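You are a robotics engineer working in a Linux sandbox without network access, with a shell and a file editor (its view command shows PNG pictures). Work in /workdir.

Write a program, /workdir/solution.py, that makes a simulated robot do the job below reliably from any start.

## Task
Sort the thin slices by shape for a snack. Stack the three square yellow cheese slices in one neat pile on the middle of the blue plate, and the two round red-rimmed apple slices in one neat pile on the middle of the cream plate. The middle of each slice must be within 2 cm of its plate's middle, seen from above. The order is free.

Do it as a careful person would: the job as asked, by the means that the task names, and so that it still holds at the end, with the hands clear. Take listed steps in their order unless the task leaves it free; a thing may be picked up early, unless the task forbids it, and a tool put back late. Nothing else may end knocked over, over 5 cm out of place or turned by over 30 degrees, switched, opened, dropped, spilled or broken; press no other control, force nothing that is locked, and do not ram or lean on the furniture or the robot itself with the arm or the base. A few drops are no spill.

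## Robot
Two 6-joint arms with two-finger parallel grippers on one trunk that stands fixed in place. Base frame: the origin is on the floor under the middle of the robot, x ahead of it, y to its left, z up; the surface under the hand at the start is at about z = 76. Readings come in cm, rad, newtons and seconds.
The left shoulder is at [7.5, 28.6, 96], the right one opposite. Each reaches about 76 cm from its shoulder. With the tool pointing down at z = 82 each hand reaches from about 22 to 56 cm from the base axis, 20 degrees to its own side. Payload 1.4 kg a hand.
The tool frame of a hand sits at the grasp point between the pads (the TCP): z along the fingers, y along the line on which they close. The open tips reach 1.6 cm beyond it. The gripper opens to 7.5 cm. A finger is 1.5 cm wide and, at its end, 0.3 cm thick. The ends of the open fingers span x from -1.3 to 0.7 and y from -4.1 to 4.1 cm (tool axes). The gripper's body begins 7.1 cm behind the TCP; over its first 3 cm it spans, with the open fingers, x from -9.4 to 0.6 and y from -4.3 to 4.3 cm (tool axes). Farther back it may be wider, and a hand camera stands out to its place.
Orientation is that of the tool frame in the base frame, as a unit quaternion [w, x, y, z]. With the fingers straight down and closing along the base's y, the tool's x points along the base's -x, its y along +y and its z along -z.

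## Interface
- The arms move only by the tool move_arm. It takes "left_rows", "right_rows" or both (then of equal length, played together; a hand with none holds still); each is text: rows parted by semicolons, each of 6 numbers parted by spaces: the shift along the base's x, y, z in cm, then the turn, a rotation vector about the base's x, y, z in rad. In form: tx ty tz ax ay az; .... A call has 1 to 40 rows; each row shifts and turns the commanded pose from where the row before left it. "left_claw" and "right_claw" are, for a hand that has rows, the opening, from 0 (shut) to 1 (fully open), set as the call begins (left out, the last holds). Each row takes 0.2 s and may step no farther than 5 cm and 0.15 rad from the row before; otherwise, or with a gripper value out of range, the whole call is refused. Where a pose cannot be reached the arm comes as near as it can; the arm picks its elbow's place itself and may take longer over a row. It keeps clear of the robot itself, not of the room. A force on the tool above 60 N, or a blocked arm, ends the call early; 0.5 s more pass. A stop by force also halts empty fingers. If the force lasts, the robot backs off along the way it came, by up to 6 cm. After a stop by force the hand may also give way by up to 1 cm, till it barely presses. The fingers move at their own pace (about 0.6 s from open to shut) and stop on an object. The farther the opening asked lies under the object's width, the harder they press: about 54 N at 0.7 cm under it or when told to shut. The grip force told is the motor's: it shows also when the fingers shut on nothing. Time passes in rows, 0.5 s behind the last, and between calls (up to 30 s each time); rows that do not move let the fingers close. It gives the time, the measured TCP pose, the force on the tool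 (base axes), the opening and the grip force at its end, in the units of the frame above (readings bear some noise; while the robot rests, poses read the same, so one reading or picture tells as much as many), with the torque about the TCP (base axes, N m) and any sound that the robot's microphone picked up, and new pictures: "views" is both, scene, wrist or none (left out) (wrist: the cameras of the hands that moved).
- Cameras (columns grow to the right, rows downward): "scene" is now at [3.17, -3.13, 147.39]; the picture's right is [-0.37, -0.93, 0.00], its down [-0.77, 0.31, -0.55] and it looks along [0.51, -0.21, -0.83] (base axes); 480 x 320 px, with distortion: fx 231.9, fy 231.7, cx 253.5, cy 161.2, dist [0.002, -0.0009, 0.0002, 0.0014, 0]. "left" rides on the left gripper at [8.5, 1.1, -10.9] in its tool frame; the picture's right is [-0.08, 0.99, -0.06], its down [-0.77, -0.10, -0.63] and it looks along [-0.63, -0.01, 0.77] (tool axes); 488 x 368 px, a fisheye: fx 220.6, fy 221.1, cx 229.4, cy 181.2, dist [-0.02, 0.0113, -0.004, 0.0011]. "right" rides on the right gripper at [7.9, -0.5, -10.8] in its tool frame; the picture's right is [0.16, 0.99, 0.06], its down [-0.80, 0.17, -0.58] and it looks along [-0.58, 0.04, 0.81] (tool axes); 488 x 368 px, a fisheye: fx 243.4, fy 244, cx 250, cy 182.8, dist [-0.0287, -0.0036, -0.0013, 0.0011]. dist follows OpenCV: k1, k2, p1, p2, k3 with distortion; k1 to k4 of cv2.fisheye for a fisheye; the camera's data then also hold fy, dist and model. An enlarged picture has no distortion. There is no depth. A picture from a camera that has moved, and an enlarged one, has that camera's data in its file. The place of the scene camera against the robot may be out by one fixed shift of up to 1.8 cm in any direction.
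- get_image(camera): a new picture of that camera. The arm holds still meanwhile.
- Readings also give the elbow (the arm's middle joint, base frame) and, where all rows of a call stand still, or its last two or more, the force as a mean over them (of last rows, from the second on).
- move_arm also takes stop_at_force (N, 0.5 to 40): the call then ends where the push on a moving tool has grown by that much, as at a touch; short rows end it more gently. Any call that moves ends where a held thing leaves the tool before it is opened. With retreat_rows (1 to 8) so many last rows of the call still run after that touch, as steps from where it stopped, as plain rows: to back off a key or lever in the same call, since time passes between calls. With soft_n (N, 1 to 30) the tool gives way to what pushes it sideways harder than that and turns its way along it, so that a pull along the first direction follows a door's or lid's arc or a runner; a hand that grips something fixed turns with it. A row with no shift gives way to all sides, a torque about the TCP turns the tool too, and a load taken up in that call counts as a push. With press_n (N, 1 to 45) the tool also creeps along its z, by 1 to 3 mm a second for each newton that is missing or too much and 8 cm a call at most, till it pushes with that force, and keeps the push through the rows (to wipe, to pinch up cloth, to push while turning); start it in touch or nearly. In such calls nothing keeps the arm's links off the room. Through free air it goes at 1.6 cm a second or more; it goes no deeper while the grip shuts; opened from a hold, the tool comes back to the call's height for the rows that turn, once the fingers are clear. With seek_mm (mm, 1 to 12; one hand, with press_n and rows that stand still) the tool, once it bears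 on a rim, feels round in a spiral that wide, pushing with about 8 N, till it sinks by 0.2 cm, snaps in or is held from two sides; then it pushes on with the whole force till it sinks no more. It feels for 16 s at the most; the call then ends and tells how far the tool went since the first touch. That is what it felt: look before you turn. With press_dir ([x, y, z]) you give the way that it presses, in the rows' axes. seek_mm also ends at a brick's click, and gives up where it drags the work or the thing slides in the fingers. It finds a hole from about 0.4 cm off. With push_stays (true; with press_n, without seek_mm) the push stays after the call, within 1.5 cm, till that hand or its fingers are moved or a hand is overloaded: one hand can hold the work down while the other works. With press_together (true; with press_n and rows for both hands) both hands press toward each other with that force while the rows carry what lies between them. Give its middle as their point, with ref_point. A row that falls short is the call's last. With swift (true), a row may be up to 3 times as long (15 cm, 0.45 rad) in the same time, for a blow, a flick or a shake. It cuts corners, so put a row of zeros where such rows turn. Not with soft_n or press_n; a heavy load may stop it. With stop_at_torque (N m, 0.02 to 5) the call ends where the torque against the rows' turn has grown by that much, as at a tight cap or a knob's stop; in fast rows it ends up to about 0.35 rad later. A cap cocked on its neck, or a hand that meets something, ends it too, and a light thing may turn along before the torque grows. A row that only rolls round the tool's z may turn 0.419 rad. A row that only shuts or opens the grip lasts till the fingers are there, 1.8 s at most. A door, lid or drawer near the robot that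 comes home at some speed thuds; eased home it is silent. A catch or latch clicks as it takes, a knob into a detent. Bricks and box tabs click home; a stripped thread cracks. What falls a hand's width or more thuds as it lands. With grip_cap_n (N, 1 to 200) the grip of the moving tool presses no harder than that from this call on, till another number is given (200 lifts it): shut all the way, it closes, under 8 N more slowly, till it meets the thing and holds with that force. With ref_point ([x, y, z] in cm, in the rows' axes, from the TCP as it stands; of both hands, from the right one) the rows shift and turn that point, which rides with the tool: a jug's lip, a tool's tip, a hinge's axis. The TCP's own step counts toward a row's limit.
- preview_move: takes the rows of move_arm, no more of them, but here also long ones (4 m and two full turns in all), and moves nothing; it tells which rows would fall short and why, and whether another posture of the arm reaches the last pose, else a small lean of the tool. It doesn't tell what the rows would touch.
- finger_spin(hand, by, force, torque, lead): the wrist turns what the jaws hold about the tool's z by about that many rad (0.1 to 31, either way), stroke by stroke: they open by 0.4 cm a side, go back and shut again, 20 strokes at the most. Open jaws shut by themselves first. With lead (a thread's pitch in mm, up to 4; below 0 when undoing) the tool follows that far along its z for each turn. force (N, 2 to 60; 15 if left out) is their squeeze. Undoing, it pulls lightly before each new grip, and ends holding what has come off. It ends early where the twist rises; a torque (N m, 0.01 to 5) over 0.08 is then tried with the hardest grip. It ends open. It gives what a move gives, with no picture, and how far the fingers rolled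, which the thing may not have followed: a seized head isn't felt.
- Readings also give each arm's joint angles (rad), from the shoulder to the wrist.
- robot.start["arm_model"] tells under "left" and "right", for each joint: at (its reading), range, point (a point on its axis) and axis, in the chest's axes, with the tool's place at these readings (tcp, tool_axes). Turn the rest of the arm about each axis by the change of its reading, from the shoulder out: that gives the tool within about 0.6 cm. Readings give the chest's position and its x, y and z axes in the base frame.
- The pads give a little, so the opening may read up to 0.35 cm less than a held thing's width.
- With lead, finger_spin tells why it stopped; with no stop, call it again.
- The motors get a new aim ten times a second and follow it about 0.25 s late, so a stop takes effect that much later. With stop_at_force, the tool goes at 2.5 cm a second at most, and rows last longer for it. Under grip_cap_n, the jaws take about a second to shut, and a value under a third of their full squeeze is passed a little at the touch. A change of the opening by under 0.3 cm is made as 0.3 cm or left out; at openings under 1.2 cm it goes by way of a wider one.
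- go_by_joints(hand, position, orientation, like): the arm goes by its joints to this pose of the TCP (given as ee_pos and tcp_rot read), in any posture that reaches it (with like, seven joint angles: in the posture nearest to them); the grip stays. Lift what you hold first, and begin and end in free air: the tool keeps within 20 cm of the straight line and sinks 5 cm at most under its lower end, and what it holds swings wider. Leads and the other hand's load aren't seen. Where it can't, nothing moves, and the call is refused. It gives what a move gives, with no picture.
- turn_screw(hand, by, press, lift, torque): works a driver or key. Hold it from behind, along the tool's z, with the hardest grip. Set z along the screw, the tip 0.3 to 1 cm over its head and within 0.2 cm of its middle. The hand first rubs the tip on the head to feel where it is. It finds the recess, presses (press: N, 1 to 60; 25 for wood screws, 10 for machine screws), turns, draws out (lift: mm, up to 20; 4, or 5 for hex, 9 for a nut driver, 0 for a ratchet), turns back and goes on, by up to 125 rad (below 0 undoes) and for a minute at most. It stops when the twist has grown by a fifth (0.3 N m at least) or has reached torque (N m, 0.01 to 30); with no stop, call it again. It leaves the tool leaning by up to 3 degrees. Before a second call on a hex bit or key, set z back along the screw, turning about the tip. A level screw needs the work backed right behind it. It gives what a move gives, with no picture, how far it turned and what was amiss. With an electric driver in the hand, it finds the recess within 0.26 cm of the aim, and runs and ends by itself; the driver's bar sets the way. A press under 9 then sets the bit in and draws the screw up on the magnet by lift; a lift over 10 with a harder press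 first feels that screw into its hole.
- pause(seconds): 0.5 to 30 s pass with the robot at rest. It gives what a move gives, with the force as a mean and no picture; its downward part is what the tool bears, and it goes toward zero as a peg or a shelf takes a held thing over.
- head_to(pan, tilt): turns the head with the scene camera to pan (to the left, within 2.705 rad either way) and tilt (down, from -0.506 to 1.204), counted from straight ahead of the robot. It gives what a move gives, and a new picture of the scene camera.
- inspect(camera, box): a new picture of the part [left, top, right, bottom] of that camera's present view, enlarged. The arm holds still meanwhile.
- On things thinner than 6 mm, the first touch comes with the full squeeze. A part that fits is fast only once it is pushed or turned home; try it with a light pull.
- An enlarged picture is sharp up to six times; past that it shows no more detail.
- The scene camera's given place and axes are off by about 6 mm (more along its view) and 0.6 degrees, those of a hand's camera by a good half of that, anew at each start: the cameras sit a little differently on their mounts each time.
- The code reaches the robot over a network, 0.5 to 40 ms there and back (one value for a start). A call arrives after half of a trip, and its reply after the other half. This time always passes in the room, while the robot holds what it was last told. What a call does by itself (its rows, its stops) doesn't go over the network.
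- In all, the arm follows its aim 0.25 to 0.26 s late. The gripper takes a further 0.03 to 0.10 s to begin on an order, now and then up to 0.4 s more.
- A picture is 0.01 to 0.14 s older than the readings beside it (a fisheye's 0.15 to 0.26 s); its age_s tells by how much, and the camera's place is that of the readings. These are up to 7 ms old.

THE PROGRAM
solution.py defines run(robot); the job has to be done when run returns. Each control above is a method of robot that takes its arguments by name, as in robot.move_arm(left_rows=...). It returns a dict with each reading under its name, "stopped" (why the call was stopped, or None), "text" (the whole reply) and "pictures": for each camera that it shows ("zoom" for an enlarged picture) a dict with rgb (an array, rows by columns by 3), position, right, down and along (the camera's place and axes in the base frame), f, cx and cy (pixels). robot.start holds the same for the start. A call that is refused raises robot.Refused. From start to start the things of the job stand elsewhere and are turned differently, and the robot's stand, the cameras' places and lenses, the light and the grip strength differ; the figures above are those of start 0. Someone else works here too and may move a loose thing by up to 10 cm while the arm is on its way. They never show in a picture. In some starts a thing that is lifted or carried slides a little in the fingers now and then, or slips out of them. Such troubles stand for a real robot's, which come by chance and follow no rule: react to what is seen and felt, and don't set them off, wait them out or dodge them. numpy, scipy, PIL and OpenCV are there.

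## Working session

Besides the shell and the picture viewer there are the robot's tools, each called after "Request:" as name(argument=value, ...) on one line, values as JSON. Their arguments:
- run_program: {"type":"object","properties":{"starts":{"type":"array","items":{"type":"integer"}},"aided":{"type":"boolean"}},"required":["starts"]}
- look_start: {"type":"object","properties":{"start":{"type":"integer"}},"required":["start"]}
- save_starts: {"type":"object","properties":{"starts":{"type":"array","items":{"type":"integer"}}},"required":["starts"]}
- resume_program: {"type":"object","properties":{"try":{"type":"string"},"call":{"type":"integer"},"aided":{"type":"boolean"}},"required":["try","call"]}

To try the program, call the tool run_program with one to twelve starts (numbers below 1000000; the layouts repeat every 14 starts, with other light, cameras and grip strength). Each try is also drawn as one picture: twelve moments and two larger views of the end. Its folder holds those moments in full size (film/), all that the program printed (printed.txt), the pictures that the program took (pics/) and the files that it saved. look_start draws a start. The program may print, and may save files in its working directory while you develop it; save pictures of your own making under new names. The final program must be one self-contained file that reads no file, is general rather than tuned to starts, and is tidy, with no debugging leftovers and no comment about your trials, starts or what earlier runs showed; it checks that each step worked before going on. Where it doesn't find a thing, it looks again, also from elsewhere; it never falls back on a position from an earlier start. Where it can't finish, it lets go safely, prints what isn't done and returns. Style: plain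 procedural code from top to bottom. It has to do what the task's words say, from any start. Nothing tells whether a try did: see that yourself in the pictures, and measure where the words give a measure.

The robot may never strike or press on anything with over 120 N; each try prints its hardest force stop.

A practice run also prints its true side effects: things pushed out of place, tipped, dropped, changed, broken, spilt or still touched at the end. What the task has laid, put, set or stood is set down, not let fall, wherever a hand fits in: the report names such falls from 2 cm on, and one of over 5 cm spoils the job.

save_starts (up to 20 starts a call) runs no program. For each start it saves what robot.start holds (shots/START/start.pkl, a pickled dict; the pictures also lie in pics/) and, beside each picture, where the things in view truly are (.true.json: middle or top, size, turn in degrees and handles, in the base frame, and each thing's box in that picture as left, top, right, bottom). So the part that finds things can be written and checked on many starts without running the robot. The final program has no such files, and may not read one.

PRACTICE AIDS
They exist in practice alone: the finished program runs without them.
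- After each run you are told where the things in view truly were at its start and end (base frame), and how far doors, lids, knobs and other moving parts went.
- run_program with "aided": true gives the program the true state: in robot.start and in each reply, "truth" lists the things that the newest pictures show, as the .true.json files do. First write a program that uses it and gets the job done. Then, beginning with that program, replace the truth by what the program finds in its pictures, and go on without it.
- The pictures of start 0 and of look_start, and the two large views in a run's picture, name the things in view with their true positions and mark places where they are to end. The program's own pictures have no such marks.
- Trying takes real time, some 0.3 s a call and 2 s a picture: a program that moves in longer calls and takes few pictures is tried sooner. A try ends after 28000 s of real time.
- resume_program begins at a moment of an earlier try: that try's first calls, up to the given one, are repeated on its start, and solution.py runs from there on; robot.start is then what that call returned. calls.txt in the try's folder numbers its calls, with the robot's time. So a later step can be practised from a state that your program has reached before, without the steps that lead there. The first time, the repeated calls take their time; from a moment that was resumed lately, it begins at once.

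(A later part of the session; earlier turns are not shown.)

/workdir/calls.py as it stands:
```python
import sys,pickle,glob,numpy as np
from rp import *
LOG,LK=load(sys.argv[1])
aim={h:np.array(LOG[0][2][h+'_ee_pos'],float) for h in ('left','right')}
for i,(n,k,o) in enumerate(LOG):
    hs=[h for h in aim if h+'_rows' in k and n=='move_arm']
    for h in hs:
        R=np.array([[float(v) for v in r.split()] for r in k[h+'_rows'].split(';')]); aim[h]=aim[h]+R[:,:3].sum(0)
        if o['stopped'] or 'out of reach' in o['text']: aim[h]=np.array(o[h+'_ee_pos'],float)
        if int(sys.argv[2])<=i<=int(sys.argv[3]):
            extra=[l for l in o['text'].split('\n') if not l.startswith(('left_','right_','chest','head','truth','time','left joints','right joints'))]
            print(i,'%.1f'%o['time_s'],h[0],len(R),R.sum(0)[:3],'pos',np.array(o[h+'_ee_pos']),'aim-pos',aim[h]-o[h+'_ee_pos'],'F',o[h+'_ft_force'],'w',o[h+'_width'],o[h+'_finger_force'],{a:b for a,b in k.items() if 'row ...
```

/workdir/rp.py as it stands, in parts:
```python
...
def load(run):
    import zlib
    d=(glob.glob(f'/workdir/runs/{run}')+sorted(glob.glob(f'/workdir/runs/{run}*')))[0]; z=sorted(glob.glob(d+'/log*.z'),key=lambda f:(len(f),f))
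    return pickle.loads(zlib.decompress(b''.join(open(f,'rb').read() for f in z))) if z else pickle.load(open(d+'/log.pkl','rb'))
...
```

```bash
cd /workdir && for a in "026_start146 36 39" "026_start149 185 188" "027_start1008 160 163" "027_start1009 301 304" "027_start1009 170 175" "021_start21 438 441"; do echo "== $a"; python3 calls.py $a | cut -c1-150; done; python3 - <<'EOF'
import sys; sys.path.insert(0,'/workdir')
from rp import *
LOG,LK=load('027_start1009'); print(repr(LOG[170][2]['stopped']))
EOF
```

```text
== 026_start146 36 39
36 69.0 l 5 [-0.2   0.24  2.79] pos [30.54 15.09 82.62] aim-pos [0. 0. 0.] F [-0.3, 0.4, 0.2] w 3.5 0.1  ['stopped in row 5 (left hand): the held thin
37 69.9 l 1 [0. 0. 0.] pos [30.55 15.1  82.63] aim-pos [-0.01 -0.01 -0.01] F [-1.3, 1.1, 0.0] w 7.5 0.0 {'left_claw': 1.0} 
38 70.6 l 1 [0. 0. 0.] pos [30.55 15.1  82.63] aim-pos [-0.01 -0.01 -0.01] F [-1.7, -0.4, -0.3] w 7.5 0.1  
39 72.1 l 5 [ 0.16 -0.09  1.39] pos [30.47 15.14 83.54] aim-pos [ 0.23 -0.14  0.47] F [-0.9, -0.3, -1.6] w 7.5 0.1  
== 026_start149 185 188
185 295.2 r 6 [0.43 0.15 1.84] pos [ 40.47 -21.44  79.57] aim-pos [0. 0. 0.] F [1.4, 1.3, -0.6] w 3.51 0.0  ['stopped in row 6 (right hand): the held 
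186 296.2 r 1 [0. 0. 0.] pos [ 40.46 -21.4   79.57] aim-pos [ 0.01 -0.04  0.  ] F [1.4, -0.5, 0.0] w 7.5 0.0 {'right_claw': 1.0} 
187 296.9 r 1 [0. 0. 0.] pos [ 40.46 -21.4   79.57] aim-pos [ 0.01 -0.04  0.  ] F [-0.9, 0.2, 0.0] w 7.5 0.0  
188 298.4 r 5 [0.19 0.06 1.42] pos [ 40.35 -21.42  80.29] aim-pos [0.31 0.04 0.7 ] F [0.3, -0.3, -2.6] w 7.5 0.1  
== 027_start1008 160 163
160 259.9 l 4 [ 0.13 -0.22  0.86] pos [ 31.13 -12.25  80.05] aim-pos [0. 0. 0.] F [3.7, -5.8, -0.6] w 2.17 0.0  ['stopped in row 4 (left hand): the he
161 261.9 l 1 [0. 0. 0.] pos [ 31.08 -12.27  80.02] aim-pos [0.05 0.02 0.03] F [0.8, -0.4, 0.1] w 7.5 0.1 {'left_claw': 1.0} 
162 262.6 l 1 [0. 0. 0.] pos [ 31.08 -12.27  80.02] aim-pos [0.05 0.02 0.03] F [-0.7, 0.8, 0.1] w 7.5 0.0  
163 264.1 l 5 [ 0.09 -0.15  1.51] pos [ 31.02 -12.18  80.72] aim-pos [ 0.2  -0.22  0.84] F [4.6, -5.7, -0.8] w 7.5 0.0  
== 027_start1009 301 304
301 484.5 l 3 [ 0.05 -0.06  0.4 ] pos [33.31 -1.64 79.14] aim-pos [0. 0. 0.] F [-3.1, 3.4, 0.3] w 3.3 0.1  ['stopped in row 3 (left hand): the held th
302 485.6 l 1 [0. 0. 0.] pos [33.3  -1.67 79.16] aim-pos [ 0.01  0.03 -0.02] F [-0.4, -0.1, -0.1] w 7.5 0.0 {'left_claw': 1.0} 
303 486.3 l 1 [0. 0. 0.] pos [33.3  -1.67 79.16] aim-pos [ 0.01  0.03 -0.02] F [-0.2, 1.0, -0.2] w 7.5 0.1  
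304 488.1 l 5 [ 0.14 -0.16  1.5 ] pos [33.27 -1.6  80.07] aim-pos [ 0.18 -0.2   0.57] F [5.4, -6.1, -1.7] w 7.5 0.0  
== 027_start1009 170 175
170 272.5 l 5 [-0.2   0.14 -1.22] pos [47.39 11.68 80.35] aim-pos [0. 0. 0.] F [1.2, 0.8, 0.4] w 4.66 0.1  ['stopped in row 5 (left hand): the held th
171 274.2 l 5 [ 0.2  -0.14  1.48] pos [47.51 11.7  81.33] aim-pos [ 0.08 -0.16  0.5 ] F [-7.0, 5.7, -0.7] w 1.96 0.1  
172 275.2 l 2 [-0.2   0.13 -0.3 ] pos [47.48 11.75 81.39] aim-pos [-0.09 -0.08  0.14] F [-7.1, 5.7, 1.0] w 0.0 19.4  
173 276.2 l 2 [ 0.11 -0.09  0.02] pos [47.54 11.66 81.53] aim-pos [-0.03 -0.07  0.02] F [-4.4, 2.6, -0.3] w 0.0 18.7  
174 277.3 l 1 [0. 0. 0.] pos [47.46 11.65 81.24] aim-pos [ 0.05 -0.06  0.31] F [4.1, -3.2, 0.1] w 7.5 0.1 {'left_claw': 1.0} 
175 278.0 l 1 [0. 0. 0.] pos [47.46 11.65 81.23] aim-pos [ 0.05 -0.06  0.32] F [3.9, -2.7, -1.4] w 7.5 0.0  
== 021_start21 438 441
438 689.5 l 13 [-11.48 -10.66  -0.01] pos [37.89  3.76 82.72] aim-pos [0. 0. 0.] F [-0.7, 1.1, 0.1] w 4.41 0.0  ['stopped in row 9 (left hand): the he
439 691.0 l 5 [-3.88 -3.74  0.12] pos [34.12  0.14 82.48] aim-pos [-0.11 -0.12  0.36] F [7.6, -6.2, -0.8] w 1.99 0.1  
440 692.1 l 1 [0. 0. 0.] pos [34.01  0.22 82.36] aim-pos [ 0.   -0.2   0.48] F [3.0, -2.4, -1.6] w 7.5 0.0 {'left_claw': 1.0} 
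441 692.8 l 1 [0. 0. 0.] pos [34.01  0.22 82.36] aim-pos [ 0.   -0.2   0.48] F [2.4, -2.6, -1.2] w 7.5 0.1  
'stopped in row 5 (left hand): the held thing left the tool; the commanded pose is now the measured one'
```

```bash
cd /workdir && wc -l src/*.py && cat src/a_head.py src/c_arm.py
```

```text
   68 src/a_head.py
  391 src/b_vision.py
  179 src/c_arm.py
  104 src/d_look.py
  210 src/e_plan.py
  299 src/f_job.py
 1251 total
"""Stack the cheese slices on the blue plate and the apple slices on the cream plate.

The head camera tells roughly where everything lies. The hand cameras, calibrated against
their own fingertips, then measure each slice and plate relative to the hand.

Lengths are in cm, in the base's axes but with the table at z = 0. The pose of a slice or
plate is that of the middle of its top face or rim.
"""
import cv2
import numpy as np
from scipy.ndimage import gaussian_filter1d, maximum_filter, uniform_filter1d
from scipy.spatial.transform import Rotation

UP = np.array([0.0, 0.0, 1.0])
TABLE_GUESS = 76.0

SLICES = {"cheese": 3, "apple": 2}
PLATE_FOR = {"cheese": "blue", "apple": "cream"}
CHEESE_HALF = np.array([2.88, 2.58])
APPLE_RADIUS = 3.2
FLESH_RADIUS = 2.935
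PLATE_RADIUS = 9.485
PLATE_FLOOR = 0.45
PLATE_PROFILE = [5.2, 6.9, PLATE_RADIUS], [PLATE_FLOOR, 1.7, 2.15]
HEIGHT = {"cheese": 0.8, "apple": 0.9, "blue": 1.83, "cream": 1.83}
PILE_TOP = 2.8
RIM_UNDERSIDE = 1.5
# A slice that has slipped onto a plate's rim lies this high, and slopes up or down toward the outside.
RIM_TOP = 2.2
RIM_SLOPES = (0.25, -0.42)
# Mixes of red, green and blue in which each kind stands out from what is around it.
CHANNEL = {"cheese": [0.5, 0.9, -0.6], "apple": [-0.3, 1.2, 0.1],
           "blue": [-1.0, 0.0, 1.0], "cream": [0.2, 0.4, 0.4]}
FAR = 28.0
FLAT = 0.09

# The gripper in tool axes, a finger's y counted from its pad outward: the finger's outline
# as the hand's camera sees it, and the corners of the parts that hide the table from it.
OPEN = 7.5
FINGER = np.array([[0.68, 1.36, -2.67], [0.68, 0.745, -1.19], [0.68, 0.26, 1.53],
                   [0.68, 0.0, 1.53], [-0.61, 0.0, 1.53], [-2.64, 0.0, -1.27]])
FINGER_ROOT = np.array([[0.68, 0.75, -1.2], [-2.64, 0.0, -1.27], [0.68, 0.0, -1.2], [0.68, 2.8, -5.6],
                        [-6.5, 0.0, -6.5], [0.68, 0.0, -7.5], [0.68, 2.8, -7.5]])
PALM = np.array([[x, y, z] for x in (0.6, -9.4) for y in (-5, 5) for z in (-6.8, -12)])
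TIPS = np.array([[0.68, 0.0, 1.67], [-0.61, 0.0, 1.67]])
LENS = np.array([8.5, 0.0, -10.9])
# The top front edge (x, z) of the robot's deck in the base frame, and the parts to keep off it.
DECK = np.array([16.4, 86.0])
BULK = np.array([LENS, LENS + [0, 0, 3], [0.6, 4.3, -7.1], [0.6, -4.3, -7.1], [-9.4, 4.3, -7.1], [-9.4, -4.3, -7.1]])

SIDE = {"left": 1, "right": -1}
JOINTS = [0, 1, 3, 4, 5, 6]
# How far each joint's aim has to lead it before it moves, and the error that is let stand.
PLAY = np.array([0.001, 0.009, 0.004, 0.002, 0.002, 0.001])
DEAD = np.array([0.0015, 0.0015, 0.0015, 0.002, 0.003, 0.005])

HEAD_VIEWS = [(0.0, 1.1), (0.45, 1.05), (-0.45, 1.05), (0.1, 0.85)]
HAND_VIEWS = [(26, 12), (26, -12), (34, 28), (34, -28), (46, 12), (46, -12)]
MIDDLE = np.array([34.0, 0.0, 0.0])
HOVER = 7.0
CARRY = 4.2
TIP_GAP = 0.2
PUT_GAP = 0.15
GRIP_N = {"cheese": 5, "apple": 2}
TOUCH_N = 5.5
TIDY = 1.2
PILE_RADIUS = 4.5
MOST_MOVES = 30


# ---------------------------------------------------------------- the arms

def new_arm(robot, hand):
    """An arm's state. offset and skew lead from its readings to where the tool truly is."""
    arm = {"robot": robot, "hand": hand, "model": robot.start["arm_model"][hand],
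           "chest": np.array(robot.start["chest position"], float),
           "offset": -TABLE_GUESS * UP, "skew": np.eye(3), "looked_from": None, "camera_shifts": [],
           "camera": None, "held": None, "failed": []}
    read(arm, robot.start)
    arm["aim"] = arm["read"]
    return arm


def read(arm, reply):
    hand = arm["hand"]
    w, x, y, z = reply[hand + "_tcp_rot"]
    arm["read"] = np.array(reply[hand + "_ee_pos"], float), Rotation.from_quat([x, y, z, w]).as_matrix()
    arm["joints"] = np.array(reply[hand + "_joint angles"], float)[JOINTS]
    arm["width"], arm["push"] = reply[hand + "_width"], reply[hand + "_ft_force"][2]


def tool_pose(arm):
    return arm["read"][0] + arm["offset"], arm["skew"] @ arm["read"][1]


def as_read(arm, pose):
    return pose[0] - arm["offset"], arm["skew"].T @ pose[1]


def jacobian_of(arm):
    model = arm["model"]
    rot, shift, axes, points = np.eye(3), arm["chest"], [], []
    for j, angle in zip(JOINTS, arm["joints"]):
        axes.append(rot @ model["axis"][j])
        points.append(rot @ model["point"][j] + shift)
        rot = turn(axes[-1] * (angle - model["at"][j])) @ rot
        shift = points[-1] - rot @ model["point"][j]
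    return np.vstack([np.cross(axes, arm["read"][0] - np.array(points)).T, np.array(axes).T])


def difference(pose, other):
    return np.r_[pose[0] - other[0], turn_vector(pose[1] @ other[1].T)]


def shifted(pose, step):
    return pose[0] + step[:3], turn(step[3:]) @ pose[1]


def raised(pose, height):
    return pose[0] + height * UP, pose[1]


def tip_height(pose):
    return pose[0][2] + np.min(TIPS @ pose[1][2])


def between(first, last, shares):
    """Poses on the way from first to last; the heading never swings round by the back."""
    swing = (heading_of(last[1]) - heading_of(first[1])) * np.eye(6)[5]
    step = difference(shifted(last, -swing), first)
    return [shifted(shifted(first, share * step), share * swing) for share in shares]


def tool_axes(heading, pitch):
    """Fingers down, leaning by pitch toward heading, and closing level across it."""
    return turn(heading * UP) @ turn([0, np.pi - pitch, 0])


def heading_of(rot):
    return np.arctan2(-rot[0, 1], rot[1, 1])


def rows_through(arm, aims):
    rows = [difference(b, a) for a, b in zip([arm["aim"]] + aims, aims)]
    return {arm["hand"] + "_rows": "; ".join(" ".join(f"{v:.5f}" for v in row) for row in rows)}


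def reachable(arm, poses):
    """Whether the arm can follow these poses, also if they turn out a little lower and nearer the trunk."""
    nearer = [(pos - 1.5 * pos * [1, 1, 0] / np.hypot(*pos[:2]) - 0.7 * UP, rot) for pos, rot in poses[::-1]]
    reply = arm["robot"].preview_move(**rows_through(arm, [as_read(arm, pose) for pose in poses + nearer]))
    return "every row is in reach" in reply["text"]


def play_rows(arm, aims, **options):
    """Move the arm's aim through these poses; tells whether it went all the way."""
    reply = arm["robot"].move_arm(**rows_through(arm, aims), **options)
    before = arm["joints"]
    read(arm, reply)
    whole = not reply["stopped"] and "out of reach" not in reply["text"]
    aim, jacobian, moved = aims[-1] if whole else arm["read"], jacobian_of(arm), arm["joints"] - before
    # The aim itself can't be read, but the joints that moved rest about their play behind it.
    excess = np.linalg.solve(jacobian, difference(aim, arm["read"])) - PLAY * np.sign(moved)
    arm["aim"] = shifted(aim, -0.2 * jacobian @ (excess * (np.abs(moved) > 0.003)))
    return whole


def set_fingers(arm, opening, **options):
    """Open or shut the fingers, and wait till they have come to rest."""
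    play_rows(arm, [arm["aim"]], **{arm["hand"] + "_claw": opening}, **options)
    for _ in range(6):
        before = arm["width"]
        play_rows(arm, [arm["aim"]])
        if abs(arm["width"] - before) < 0.04:
            break


def glide(arm, pose, pace=3.5):
    """Go straight to a pose, easing in and out."""
    aim = as_read(arm, pose)
    step = 10 * difference(between(arm["aim"], aim, [0.1])[0], arm["aim"])
    n = int(np.ceil(1.6 * max(np.linalg.norm(step[:3]) / pace * 1.15, np.linalg.norm(step[3:]) / 0.14))) + 1
    aims = between(arm["aim"], aim, (1 - np.cos(np.pi * np.arange(1, n + 1) / n)) / 2)
    return all(play_rows(arm, aims[i:i + 40]) for i in range(0, n, 40))


def is_at(arm, pose, slack=1.0):
    """Whether the tool is at a pose; along its heading it may be off the most."""
    miss = difference(pose, tool_pose(arm))
    along = miss[:3] @ turn(heading_of(pose[1]) * UP)
    return np.all(np.abs(along) < slack * np.array([0.2, 0.12, 0.12])) and np.linalg.norm(miss[3:]) < slack * 0.02


def settle(arm, pose, slack=1.0):
    """Come to a pose in short, slow moves, each joint's aim leading it by what its friction takes.

    A touch from below ends it early, and counts as getting there only if it comes just short of the pose.
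    """
    goal = as_read(arm, pose)
    for _ in range(7):
        if is_at(arm, pose, slack):
            break
        jacobian = jacobian_of(arm)
        wanted = np.linalg.solve(jacobian, difference(goal, arm["read"]))
        lead = np.linalg.solve(jacobian, difference(arm["aim"], arm["read"]))
        way = np.sign(wanted)
        lead = np.where(np.abs(wanted) > DEAD, 0.8 * wanted + way * np.clip(way * lead, PLAY, 0.03), lead)
        aim = shifted(goal, jacobian @ (lead - wanted))
        step = difference(aim, arm["aim"])
        n = int(min(40, 2 + max(np.linalg.norm(step[:3]) / 0.4, np.linalg.norm(step[3:]) / 0.03)))
        if not play_rows(arm, between(arm["aim"], aim, np.arange(1, n + 1) / n)):
            return False
        short = arm["read"][0][2] - goal[0][2]
        if short > 0 and arm["push"] > TOUCH_N * (1 if short < 0.8 else 2.5):
            return play_rows(arm, [raised(arm["aim"], (arm["read"][0][2] - aim[0][2]) / 2)]) and short < 0.8
    return True


def touch_down(arm, pose):
    """Lower the tool till the table stops it, which tells that it is at the height of this pose."""
    for _ in range(11):
        before = arm["read"][0][2]
        if not play_rows(arm, between(arm["aim"], raised(arm["aim"], -0.45), (0.5, 1))):
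            break
        if arm["push"] > TOUCH_N * (0.5 if before - arm["read"][0][2] < 0.17 else 1):
            arm["offset"] = arm["offset"] + (pose[0] - tool_pose(arm)[0]) * UP
            return True
    return False


def rise(arm, height):
    """Take the fingertips straight up to this height, the first bit with care."""
    pose = tool_pose(arm)
    way = height - tip_height(pose)
    if way > 0.5:
        return settle(arm, raised(pose, min(way, 1.4)), 3.0) and glide(arm, raised(pose, way), 1.5)
    return True


def park(arm):
    """Take the hand up and aside, out of the head camera's view of the table."""
    side = SIDE[arm["hand"]]
    aside = np.array([25.0, 45.0 * side, 22.0]), tool_axes(0.3 * side, 0.0)
    rise(arm, HOVER)
    if not glide(arm, aside):
        glide(arm, (np.array([38.0, 15.0 * side, 16.0]), tool_axes(-0.4 * side, 0.2)))
        glide(arm, aside)
```

```bash
cd /workdir && cat src/f_job.py; cat ed.py; cat summ.sh
```

```text
# ---------------------------------------------------------------- moving a slice

def found_again(things, old, within):
    """The freshly seen thing of this kind nearest to where it was."""
    near = [thing for thing in things
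            if thing["fresh"] and thing["kind"] == old["kind"] and apart(thing["pos"], old["pos"]) < within]
    return min(near, key=lambda thing: apart(thing["pos"], old["pos"]), default=None)


def holding(arm):
    return arm["held"] is not None and 4.4 < arm["width"] < 6.9


def approach(job, things, move):
    """Hover over the slice and plan anew from what the hand sees, till that plan is the one at hand."""
    arm = move["arm"]
    for _ in range(3):
        hover = raised(move["grasp"], HOVER)
        if not glide(arm, hover):
            break
        things = look(arm, things)
        fresh = [thing for thing in loose_slices(job, things) if thing["fresh"]]
        choices = [thing for thing in fresh if apart(thing["pos"], move["thing"]["pos"]) < 5.5]
        choices = [thing for thing in fresh if any(thing is other or rests_on(thing, other) for other in choices)]
        move = plan(job, things, choices, [arm])
        if move is None:
            break
        if apart(move["grasp"][0], hover[0]) < 4 and np.trace(move["grasp"][1].T @ hover[1]) > 2.85:
            return things, move
    return things, None


def pick(things, move):
    """Lower the open fingers round the slice, looking at each step, and lift it.

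    Returns the other things, or None if that fails.
    """
    arm, thing, grasp = move["arm"], move["thing"], move["grasp"]
    if not glide(arm, raised(grasp, 3.0), 1.5):
        return None
    for height in (1.5, 0.0):
        for _ in range(4):
            if height == 0 and not settle(arm, raised(grasp, min(0.8, (tool_pose(arm)[0] - grasp[0])[2])), 1.3):
                return None
            if not settle(arm, raised(grasp, height)):
                return None
            things = look(arm, things)
            thing = found_again(things, thing, 1.5)
            if thing is None:
                return None
            grasp = grasp_pose(thing, move["heading"], move["pitch"])
            if is_at(arm, raised(grasp, height), 1.6):
                break
        if not is_at(arm, raised(grasp, height), 3.0):
            return None
    arm["held"] = in_hand(tool_pose(arm), thing)
    arm["held"]["pos"][1] = 0
    set_fingers(arm, 0.0, grip_cap_n=GRIP_N[thing["kind"]])
    if not holding(arm):
        return None
    things = look(arm, [other for other in things if other is not thing])
    pos, rot = tool_pose(arm)
    freed = settle(arm, (pos + way_out(things, thing), rot), 1.5)
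    return things if freed and rise(arm, CARRY + TIP_GAP) and holding(arm) else None


def yaw_under(arm, top, yaw):
    """The yaw of the cheese under this place, from the part of it that the held slice leaves in view."""
    fits = [measure(arm["camera"], "cheese", top - HEIGHT["cheese"] * UP, turn((yaw + by) * UP), 0.005, 0.1)
            for by in (0, -0.2, 0.2)]
    fits = [fit for fit in fits if fit["seen"] > 0.25 and fit["support"] > 0.75 and apart(fit["pos"], top) < 1.5]
    return yaw_of(max(fits, key=lambda fit: fit["merit"])["rot"]) if fits else yaw


def carry(job, arm, things, spot):
    """Bring the held slice over its pile, or over a spot on the table, as the hand now sees it.

    Returns the things and the place and yaw to lay it at, or no place if it can't be laid there.
    """
    kind = arm["held"]["kind"]
    top, pile_yaw = next_place(job, things, kind) if spot is None else (spot, None)
    sure = False
    for _ in range(5):
        cost, yaw = best_put(arm, tool_pose(arm), arm["held"], top, pile_yaw, things)
        if cost == np.inf:
            break
        over = put_pose(arm["held"], top * [1, 1, 0] + (CARRY + HEIGHT[kind]) * UP, yaw)
        miss = difference(over, tool_pose(arm))
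        if sure and np.linalg.norm(miss[:3]) < 3.5 and np.linalg.norm(miss[3:]) < 0.3:
            return things, (top, yaw)
        if not (glide(arm, over, 2.5) and holding(arm)):
            break
        things = look(arm, things)
        if spot is None:
            top, sure = next_place(job, things, kind)[0], plate_for(kind, things)["fresh"]
            pile_yaw = None if pile_yaw is None else yaw_under(arm, top, pile_yaw)
        else:
            top, sure = top if clearance(things, top) > 0.3 else free_spot(job, things, kind), True
    return things, None


def lay_down(arm, things, top, yaw):
    """Lower the held slice to this place, following the plate if it is on one. None if that fails."""
    plate = plate_at(top, things, 0)
    pose = put_pose(arm["held"], top, yaw)
    if not glide(arm, raised(pose, (tool_pose(arm)[0] - pose[0])[2]), 1.5):
        return None
    for _ in range(3):
        if not (settle(arm, raised(pose, 1.3)) and holding(arm)):
            return None
        things = look(arm, things)
        seen = plate and found_again(things, plate, 15)
        if seen:
            if apart(seen["pos"], plate["pos"]) > 1.5:
                return None
            top, plate = top + seen["pos"] - plate["pos"], seen
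        pose = put_pose(arm["held"], top, yaw)
        if is_at(arm, raised(pose, 1.3), 2.0):
            break
    down = settle(arm, raised(pose, PUT_GAP)) if plate else touch_down(arm, pose)
    return things if down else None


def let_go(arm):
    set_fingers(arm, 1.0)
    arm["held"] = None
    rise(arm, HOVER)


def is_tidy(thing, plate):
    return (PLATE_FOR[thing["kind"]] == plate["kind"] and apart(thing["pos"], plate["pos"]) < TIDY
            and thing["rot"][2, 2] > np.cos(1.5 * FLAT))


def put(job, arm, things, spot):
    """Lay the held slice where it is meant to go, or failing that on the table; tells if it is there."""
    kind, meant = arm["held"]["kind"], spot
    for attempt in range(5):
        things, place = carry(job, arm, things, spot)
        around = place and lay_down(arm, things, *place)
        if around is not None:
            laid = in_world(tool_pose(arm), arm["held"])
            let_go(arm)
            things = look(arm, [laid] + around)
            laid, plate = found_again(things, laid, 3.0), plate_for(kind, things)
            if spot is None:
                job["count"][kind], job["yaw"][kind] = job["count"][kind] + 1, place[1]
                if not (laid and plate["fresh"] and is_tidy(laid, plate)):
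                    job["unsure"].add(kind)
            return laid is not None and spot is meant
        if not holding(arm):
            break
        rise(arm, CARRY + TIP_GAP)
        if place is None or attempt > 1:
            spot = free_spot(job, things, kind)
    return False


def give_back(arm, things):
    """Let go of what the hand may hold, just above whatever lies under it."""
    if holding(arm):
        held = in_world(tool_pose(arm), arm["held"])
        underside = edge_of(held) - HEIGHT[held["kind"]] * held["rot"][:, 2]
        others = [thing for thing in things if apart(thing["pos"], held["pos"]) > 0.5 or thing["kind"] not in SLICES]
        gap = min(underside[:, 2].min(), room(others, underside, 4.0))
        settle(arm, raised(tool_pose(arm), -max(gap - 0.3, 0)), 2.0)
    if arm["held"]:
        let_go(arm)


def make_move(job, things, move):
    """Take one slice to its place, noting what fails, and leave the hand empty and parked."""
    arm = move["arm"]
    things, closer = approach(job, things, move)
    others = closer and pick(things, closer)
    move = closer or move
    thing = move["thing"]
    job["unsure"] |= {kind for kind in SLICES if plate_under(thing, [plate_for(kind, things)])}
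    if others is None:
        arm["failed"].append(move["grasp"])
    else:
        if in_pile(thing, things):
            job["count"][thing["kind"]] = max(0, job["count"][thing["kind"]] - 1)
        if not put(job, arm, others, move["spot"]):
            job["unsure"].add(thing["kind"])
            if arm["held"] is None:
                arm["failed"].append(move["put"])
    give_back(arm, things)
    park(arm)


# ---------------------------------------------------------------- the job

def inspect_pile(job, things, kind):
    """Look closely at a plate with an empty hand, to count its pile and see if it is tidy.

    The count is a vote of what was laid there, what doesn't lie elsewhere, and the pile's height.
    """
    view = viewpoint(job["arms"], plate_for(kind, things)["pos"] * [1, 1, 0] + (PILE_TOP + 3) * UP)
    if view is None:
        return things
    (arm, pose), laid = view, job["count"][kind]
    elsewhere = sum(thing["kind"] == kind and not in_pile(thing, things) for thing in things)
    for height in (3.5, 0.0):
        glide(arm, raised(pose, height))
        things = look(arm, things)
        plate = plate_for(kind, things)
        if not plate["fresh"]:
            continue
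        pile = [thing for thing in things if thing["fresh"] and thing["kind"] == kind and in_pile(thing, things)]
        job["count"][kind] = 0
        job["unsure"].discard(kind)
        job["untidy"].discard(kind)
        for top in sorted(pile, key=lambda thing: thing["pos"][2]):
            layers = (top["pos"] - pile_top(plate, kind, 0))[2] / HEIGHT[kind]
            job["count"][kind] = max(1, int(np.median([laid, SLICES[kind] - elsewhere, layers + 0.4])))
            job["yaw"][kind] = yaw_of(top["rot"])
            if not is_tidy(top, plate):
                job["untidy"].add(kind)
        if job["count"][kind] == laid and kind not in job["untidy"]:
            break
    park(arm)
    return things


def search(job, things):
    """Add what the hands' cameras find from several places over the table."""
    for x, y in HAND_VIEWS:
        view = viewpoint(job["arms"], np.array([x, y, HOVER + 2]))
        if view:
            glide(*view)
            things = look(view[0], things)
            park(view[0])
    return things


def doubts(job, things):
    """The kinds whose plate isn't found, or whose slices aren't where they were left or don't add up."""
    kinds = set(job["unsure"])
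    for kind, total in SLICES.items():
        plate = plate_for(kind, things)
        gaps = [apart(thing["pos"], plate["pos"]) for thing in things if plate and thing["kind"] == kind]
        piled = sum(gap < 1.5 for gap in gaps)
        if piled != min(job["count"][kind], 1) or job["count"][kind] + len(gaps) - piled != total \
                or any(1.5 <= gap < PILE_RADIUS for gap in gaps):
            kinds.add(kind)
    return kinds


def take_stock(robot, job):
    """Find the plates and slices, looking harder while in doubt. None if a plate isn't found."""
    things = survey(robot, job["arms"], [], HEAD_VIEWS[:1])
    if doubts(job, things):
        things = survey(robot, job["arms"], things, HEAD_VIEWS[1:])
    if not all(plate_for(kind, things) for kind in SLICES):
        things = search(job, things)
    if not all(plate_for(kind, things) for kind in SLICES):
        return None
    job["unsure"] = doubts(job, things)
    for kind in sorted(job["unsure"]):
        things = inspect_pile(job, things, kind)
    if not loose_slices(job, things) and not all(is_piled(job, kind) for kind in SLICES):
        things = search(job, things)
    for thing in things:
        job["table"] += list(edge_of(thing)[::8, :2])
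    return things


def run(robot):
    arms = [new_arm(robot, hand) for hand in SIDE]
    job = {"arms": arms, "count": dict.fromkeys(SLICES, 0), "yaw": {}, "untidy": set(), "unsure": set(),
           "table": []}
    things, stuck = [], 0
    try:
        for arm in arms:
            calibrate(arm, robot.start["pictures"][arm["hand"]])
            park(arm)
        for moves in range(MOST_MOVES + 1):
            things = take_stock(robot, job)
            if moves == MOST_MOVES or stuck == 3 or all(is_piled(job, kind) for kind in SLICES):
                break
            move = things and plan(job, things, loose_slices(job, things), arms)
            stuck = 0 if move else stuck + 1
            if move:
                make_move(job, things, move)
    except (robot.Refused, ValueError) as trouble:
        print("Stopped early:", trouble)
        for arm in arms:
            arm["aim"] = arm["read"]
            give_back(arm, things or [])
            park(arm)
    for kind, total in SLICES.items():
        if is_piled(job, kind):
            print(f"Done: {total} {kind} slices are piled on the {PLATE_FOR[kind]} plate.")
        else:
            print(f"Not done: no tidy pile of {total} {kind} slices was seen on the {PLATE_FOR[kind]} plate "
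                  f"({job['count'][kind]} counted there).")
def sub(f,a,b):
    s=open(f).read(); assert s.count(a)==1,(f,a,s.count(a)); open(f,'w').write(s.replace(a,b))
A,B,Cc,D,E,F='src/a_head.py','src/b_vision.py','src/c_arm.py','src/d_look.py','src/e_plan.py','src/f_job.py'
#!/bin/bash
for d in "$@"; do echo "=== $d"; grep -E "^PLAN|FAIL|DID|!!|INSPECT| pile|TIDY|fingers [0-9]+ 0|settle|Done|Not done|END|CRASH|Error|yaw_under" $d/printed.txt | cut -c1-${W:-170}; done
```

```bash
cd /workdir && cat src/d_look.py src/e_plan.py
```

```text
# ---------------------------------------------------------------- looking

def survey(robot, arms, known, views):
    """Add what the head camera finds, zoomed in, from each of these pans and tilts."""
    for pan, tilt in views:
        wide = camera_of(robot.head_to(pan=pan, tilt=tilt)["pictures"]["scene"])
        half = wide["f"] * np.array([0.525, 0.35])
        box = np.round(np.r_[[wide["cx"], wide["cy"]] - half, [wide["cx"], wide["cy"]] + half])
        cam = camera_of(robot.inspect(camera="scene", box=box.astype(int).tolist())["pictures"]["zoom"])
        cam["position"] = cam["position"] - TABLE_GUESS * UP
        centre = cam["position"] - cam["axes"][:, 2] * cam["position"][2] / cam["axes"][2, 2]
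        things = find(cam, centre, 42, [], 0.02)
        things = [thing for thing in things
                  if abs(thing["pos"][2] - 1.5) < 6 and thing["seen"] > (0.9 if thing["kind"] in SLICES else 0.7)]
        _, lift = level(cam, things, known, centre, 0.01, 2.0)
        lay_flat(cam, things, known)
        known = merge(cam, things, known)
        for arm in arms:
            if arm["looked_from"] is None and len(things) > 2:
                arm["offset"] = lift - TABLE_GUESS * UP
    return known


def calibrate(arm, picture):
    """Note how far off the open fingers show from where the camera's data put them."""
    cam, (pos, rot) = camera_of(picture), arm["read"]
    model = finger_outline(arm["width"])
    points = pos + model[0] @ rot.T
    normals = pixels_and_normals(cam, points, model[1] @ rot.T)[1]
    shifts = np.mgrid[-1:1:21j, -1:1:21j, -2.1:2.1:15j].reshape(3, -1).T @ cam["axes"].T
    pixels = project(cam, points + shifts[:, None])
    edges = np.linalg.norm(sample(cam["image"], pixels + normals) - sample(cam["image"], pixels - normals), axis=2)
    shift = shifts[np.argmax(np.sqrt(edges).mean(axis=1))]
    fit = fit_outline(cam, model, pos + shift, rot, [1, 1, 1, 0.001, 0.001, 0.001], (0.2, 0.12, 0.1))
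    if fit["support"] > 0.75:
        arm["camera_shifts"].append((fit["pos"] - pos) @ rot)


def hand_camera(arm, picture):
    """The hand's camera where it truly is, with the gripper masked out."""
    cam, (pos, rot) = camera_of(picture), tool_pose(arm)
    shift = np.median(arm["camera_shifts"] or [np.zeros(3)], axis=0)
    cam["position"] = pos + arm["skew"] @ (cam["position"] - arm["read"][0]) - rot @ shift
    cam["axes"] = arm["skew"] @ cam["axes"]
    for part in (FINGER[1:], FINGER_ROOT):
        for side in (1, -1):
            block(cam, pos + ((part + [0, arm["width"] / 2, 0]) * [1, side, 1]) @ rot.T)
    block(cam, pos + PALM @ rot.T)
    return cam


def in_hand(pose, thing):
    """A thing's pose in the frame of a tool at this pose."""
    return {"kind": thing["kind"], "pos": (thing["pos"] - pose[0]) @ pose[1], "rot": pose[1].T @ thing["rot"]}


def in_world(pose, held):
    return {"kind": held["kind"], "pos": pose[0] + pose[1] @ held["pos"], "rot": pose[1] @ held["rot"]}


def track_held(arm, cam):
    """Follow the slice as it slides in the fingers, and mask it out of the picture.

    The grip squeezes it out of shape, so only a clear shift across the view, from one picture to another, counts.
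    """
    pose, held = tool_pose(arm), arm["held"]
    kind, last = held["kind"], in_world(pose, held.get("shown", held))
    guesses = [(last["pos"], last["rot"])] + propose(cam, kind, last["pos"], 2.0, (-0.4, 0, 0.4), last["rot"], 2)
    fits = [measure(cam, kind, *guess, 0.15, 0.5) for guess in guesses]
    fits = [fit for fit in fits if looks_right(cam, fit) and np.linalg.norm(fit["pos"] - last["pos"]) < 2.5
            and np.trace(fit["rot"].T @ last["rot"]) > 2.4]
    now = max(fits, key=lambda fit: fit["merit"], default=last)
    slide, ray = now["pos"] - last["pos"], last["pos"] - cam["position"]
    if fits and "shown" not in held:
        held["shown"] = in_hand(pose, now)
    elif np.linalg.norm(np.cross(slide, ray)) > 0.42 * np.linalg.norm(ray):
        held.update(pos=held["pos"] + slide @ pose[1], shown=in_hand(pose, now))
    top = 1.1 * outline(kind)[0]
    block(cam, now["pos"] + np.vstack([top, top - HEIGHT[kind] * UP]) @ now["rot"].T)


def look(arm, known):
    """Look with the hand's camera, correct where the tool is thought to be, and update the things."""
    reply = arm["robot"].move_arm(**rows_through(arm, [arm["aim"]]), views="wrist")
    read(arm, reply)
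    picture = reply["pictures"][arm["hand"]]
    if arm["width"] > OPEN - 0.2 and len(arm["camera_shifts"]) < 5:
        calibrate(arm, picture)
    moved = np.linalg.norm(difference(arm["read"], arm["looked_from"]) * np.repeat([1, 20], 3)) \
        if arm["looked_from"] else np.inf
    for _ in range(2):
        cam, pivot = hand_camera(arm, picture), tool_pose(arm)[0]
        if arm["held"]:
            track_held(arm, cam)
        things = find(cam, pivot, 22, known, 0.08)
        tilt, lift = level(cam, things, known, pivot, min(0.05, 0.015 + 0.003 * moved), min(2.0, 0.2 + 0.1 * moved))
        arm["skew"], arm["offset"] = tilt @ arm["skew"], arm["offset"] + lift
        if tilt[2, 2] > np.cos(0.035) and abs(lift[2]) < 0.6:
            break
    arm["camera"], arm["looked_from"] = cam, arm["read"] if things else arm["looked_from"]
    lay_flat(cam, things, known)
    return merge(cam, [thing for thing in things if 0.15 < thing["pos"][2] < PILE_TOP + 1.5], known)


# ---------------------------------------------------------------- planning

def strain(arm, pose):
    """How awkward a pose is, by the elbow's and wrist's angles and the deck's nearness; inf out of reach."""
    pos, rot = as_read(arm, pose)
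    gap = np.linalg.norm(np.maximum((pos + BULK @ pose[1].T)[:, ::2] - DECK, 0), axis=1).min()
    wrist = pos + rot @ [-4.4, 0, -16.65] - arm["chest"] - [6, 30 * SIDE[arm["hand"]], 0]
    plane = turn(np.arctan2(wrist[1], wrist[0]) * UP)
    wrist, rot = wrist @ plane, plane.T @ rot
    lean = np.arctan2(rot[0, 2], -rot[2, 2])
    ahead, above = wrist[0] - 2 - 7.4 * np.sin(lean), wrist[2] + 7.4 * np.cos(lean)
    bend = 2 * np.arccos(min(np.hypot(ahead, above) / 51.6, 1))
    droop = np.pi / 2 + np.arctan2(above, ahead) - bend / 2 - lean
    front = np.array([np.cos(lean), 0, np.sin(lean)])
    roll = np.arctan2(front @ rot[:, 1], -front @ rot[:, 0])
    if not 0.35 < bend < 2.5 or droop > 1.7 or abs(roll) > 1.8 or gap < 1.5:
        return np.inf
    return (0.6 / bend) ** 2 + (roll / 1.2) ** 4 + (bend / 2.2) ** 8 + 10 * max(droop - 1.55, 0) + (3 / gap) ** 3


def room(things, points, slope):
    """How far the lowest point is above the things; beside a thing its top falls off at this slope."""
    least = np.inf
    for thing in things:
        radius = apart(points.T, thing["pos"])
        top = 0 if thing["kind"] in SLICES else np.interp(radius, *PLATE_PROFILE) - HEIGHT[thing["kind"]]
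        least = min(least, np.min(height_over(thing, points) - top + slope * beside(thing, points)))
    return least


def rests_on(upper, lower):
    """Whether one slice lies or leans on another."""
    edge = edge_of(upper)
    overlap = edge[beside(lower, edge) < 0.3]
    return upper["pos"][2] > lower["pos"][2] and np.any(height_over(lower, overlap) > 0.5)


def way_out(things, thing):
    """The shortest level shift that takes a slice on the table out from under the plates' rims."""
    plates = [plate for plate in things
              if plate["kind"] not in SLICES and apart(plate["pos"], thing["pos"]) > PLATE_RADIUS]
    edge = edge_of(thing)
    edge = edge[edge[:, 2] < RIM_UNDERSIDE]
    for shift in sorted(np.mgrid[-6:6.1:0.5, -6:6.1:0.5, :1].reshape(3, -1).T, key=np.linalg.norm):
        if all(np.all(beside(plate, edge + shift) > 1.2) for plate in plates):
            return shift
    return np.zeros(3)


def crowding(things, pose):
    """How near the open gripper and its camera come to these things; inf where they would touch."""
    points = pose[0] + np.vstack([finger_outline(OPEN)[0], BULK[2:], LENS]) @ pose[1].T
    points[-5:, 2] -= [0.5, 0.5, 0.5, 0.5, 2.4]
    near = [thing for thing in things if apart(thing["pos"], pose[0]) < 26]
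    if room(near, points, 4.0) < -0.15 or points[:-5, 2].min() < -0.4:
        return np.inf
    return 8 * max(0.15 - room(near, points, 0.6), 0)


def setbacks(arm, pose):
    """The cost of a pose like those at which this arm has failed before; once may have been chance."""
    return 0.3 * sum(apart(pos, pose[0]) < 5 and np.trace(rot.T @ pose[1]) > 2.9 for pos, rot in arm["failed"]) ** 3


def grasp_pose(thing, heading, pitch):
    """The tool's pose that takes a slice by its edges; for cheese, by the sides nearest the heading."""
    angle = heading - yaw_of(thing["rot"])
    if thing["kind"] == "cheese":
        angle = np.round(angle / (np.pi / 2)) * np.pi / 2
    frame = thing["rot"] @ turn(angle * UP)
    rot = tool_axes(0, pitch)
    shift = [0.75 * pitch, 0, TIP_GAP - HEIGHT[thing["kind"]]] - rot @ TIPS.mean(axis=0)
    return thing["pos"] + frame @ (shift + np.ptp(TIPS @ rot[2]) / 2 * UP), frame @ rot


def put_pose(held, top, yaw):
    """The tool's pose that lays the held slice flat, turned by yaw, the middle of its top at top."""
    rot = turn(yaw * UP) @ held["rot"].T
    return top - rot @ held["pos"], rot


def best_put(arm, start, held, top, pile_yaw, things):
    """The least cost and its yaw of laying the held slice there, cheese square with its pile."""
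    options = [(np.inf, 0.0)]
    for step in range(24):
        yaw = (pile_yaw or 0.0) + step * np.pi / 12
        askew = 0 if pile_yaw is None or step % 12 == 0 else 1.2 if step % 6 == 0 else 8
        pose = put_pose(held, top, yaw)
        cost = askew + setbacks(arm, pose) + 0.1 * abs(heading_of(pose[1]) - heading_of(start[1]))
        options.append((cost + max(strain(arm, pose), strain(arm, raised(pose, 3.5))), yaw))
    others = [thing for thing in things if apart(thing["pos"], top) > PILE_RADIUS]
    for cost, yaw in sorted(options):
        if cost < np.inf and crowding(others, put_pose(held, top, yaw)) < np.inf:
            return cost, yaw
    return np.inf, 0.0


def ways(arms, things, thing, top, pile_yaw):
    """Each arm's best way, at each lean of the tool, to take a slice and lay it at top.

    Only a near look can rule out a grasp for want of room.
    """
    others = [other for other in things if other is not thing]
    step = np.pi / 2 if thing["kind"] == "cheese" else np.pi / 12
    found = []
    for arm in arms:
        for pitch in np.radians(np.arange(-35, 41, 5)):
            grasps = []
            for heading in yaw_of(thing["rot"]) + np.arange(0, 6.2, step):
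                pose = grasp_pose(thing, heading, pitch)
                cost = max(strain(arm, pose), strain(arm, raised(pose, HOVER)))
                if cost < np.inf:
                    crowded = min(crowding(others, pose), 15 if thing["range"] > FAR else np.inf)
                    grasps.append((cost + crowded + setbacks(arm, pose), heading, pose))
            for cost, heading, pose in sorted(grasps, key=lambda grasp: grasp[0])[:2]:
                held = in_hand(pose, thing)
                put_cost, yaw = best_put(arm, pose, held, top, pile_yaw, others)
                cost += put_cost + 4 * pitch ** 2 + (pitch / 0.62) ** 8
                if cost < np.inf:
                    found.append({"cost": cost, "arm": arm, "thing": thing, "heading": heading, "pitch": pitch,
                                  "grasp": pose, "put": put_pose(held, top, yaw)})
    return found


def plate_for(kind, things):
    return next((thing for thing in things if thing["kind"] == PLATE_FOR[kind]), None)


def lying_on(plate, things):
    return [thing for thing in things if thing["kind"] in SLICES and plate_under(thing, [plate])]


def free_spot(job, things, kind):
    """A clear place on the table, among where things have lain, that both hands reach well."""
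    hull = cv2.convexHull(np.float32(job["table"]))
    spots = []
    for x, y in np.mgrid[-12:13:2, -20:21:2].reshape(2, -1).T + MIDDLE[:2]:
        top = np.array([x, y, HEIGHT[kind]])
        outside = max(3 - cv2.pointPolygonTest(hull, (x, y), True), 0)
        spots.append((apart(top, MIDDLE) + 5 * outside + 20 * max(2 - clearance(things, top), 0), top))
    return min(spots, key=lambda spot: spot[0])[1]


def clearance(things, top):
    """The gap between the things and the open fingers round a slice at this place."""
    return min([apart(top, thing["pos"]) - 4.3 - (3.9 if thing["kind"] in SLICES else PLATE_RADIUS)
                for thing in things], default=np.inf)


def next_place(job, things, kind):
    """Where the top of a kind's next slice belongs, and the yaw of the cheese under it."""
    count = job["count"][kind]
    return pile_top(plate_for(kind, things), kind, count + 1), job["yaw"][kind] if kind == "cheese" and count else None


def is_piled(job, kind):
    return job["count"][kind] >= SLICES[kind] and kind not in job["untidy"] | job["unsure"]


def in_pile(thing, things, radius=PILE_RADIUS):
    return apart(thing["pos"], plate_for(thing["kind"], things)["pos"]) < radius


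def loose_slices(job, things):
    """The slices that still have to be moved: all but the top of a tidy pile on their own plate."""
    slices = [thing for thing in things if thing["kind"] in SLICES and not is_piled(job, thing["kind"])]
    return [thing for thing in slices if thing["kind"] in job["untidy"]
            or not in_pile(thing, things, PILE_RADIUS if thing["range"] > FAR else PILE_RADIUS - 1)]


def plan(job, things, choices, arms):
    """The best move of one of these slices: onto its pile, or first to a clear spot on the table."""
    loose = loose_slices(job, things)
    moves = []
    for thing in choices:
        kind, others = thing["kind"], [other for other in things if other is not thing]
        if any(other["kind"] in SLICES and rests_on(other, thing) for other in others):
            continue
        blocked = lying_on(plate_for(kind, things), loose)
        in_the_way = plate_under(thing, things) is not None
        place, spot = next_place(job, others, kind), free_spot(job, others, kind)
        found = [] if blocked else [dict(way, spot=None) for way in ways(arms, things, thing, *place)]
        if in_the_way or (not blocked and apart(spot, thing["pos"]) > 5):
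            there = dict(thing, pos=spot, rot=turn(0.3 * UP))
            onward = min([way["cost"] for way in ways(job["arms"], others, there, *place)], default=np.inf)
            onward = min(onward, 20) if in_the_way else onward
            found += [dict(way, spot=spot, cost=way["cost"] + onward + 2)
                      for way in ways(arms, things, thing, spot, None) if onward < np.inf]
        moves += [dict(move, cost=move["cost"] - 30 * in_the_way) for move in found]
    for move in sorted(moves, key=lambda move: move["cost"])[:40]:
        first, last = move["grasp"], move["put"]
        if reachable(move["arm"], [raised(first, HOVER), first, raised(first, CARRY), raised(last, 3.5), last]):
            return move
    return None


def viewpoint(arms, point):
    """The arm and the pose in which fingertips are most easily held at this point, or None."""
    options = []
    for arm in arms:
        for heading, pitch in np.radians(np.mgrid[-75:76:15, -15:36:5].reshape(2, -1).T):
            rot = tool_axes(heading, pitch)
            pose = point - rot @ TIPS[0], rot
            options.append((strain(arm, raised(pose, 3.5)) + setbacks(arm, pose) + 4 * pitch ** 2, arm, pose))
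    for cost, arm, pose in sorted(options, key=lambda option: option[0])[:20]:
        if cost < np.inf and reachable(arm, [raised(pose, 3.5), pose]):
            return arm, pose
    return None
```

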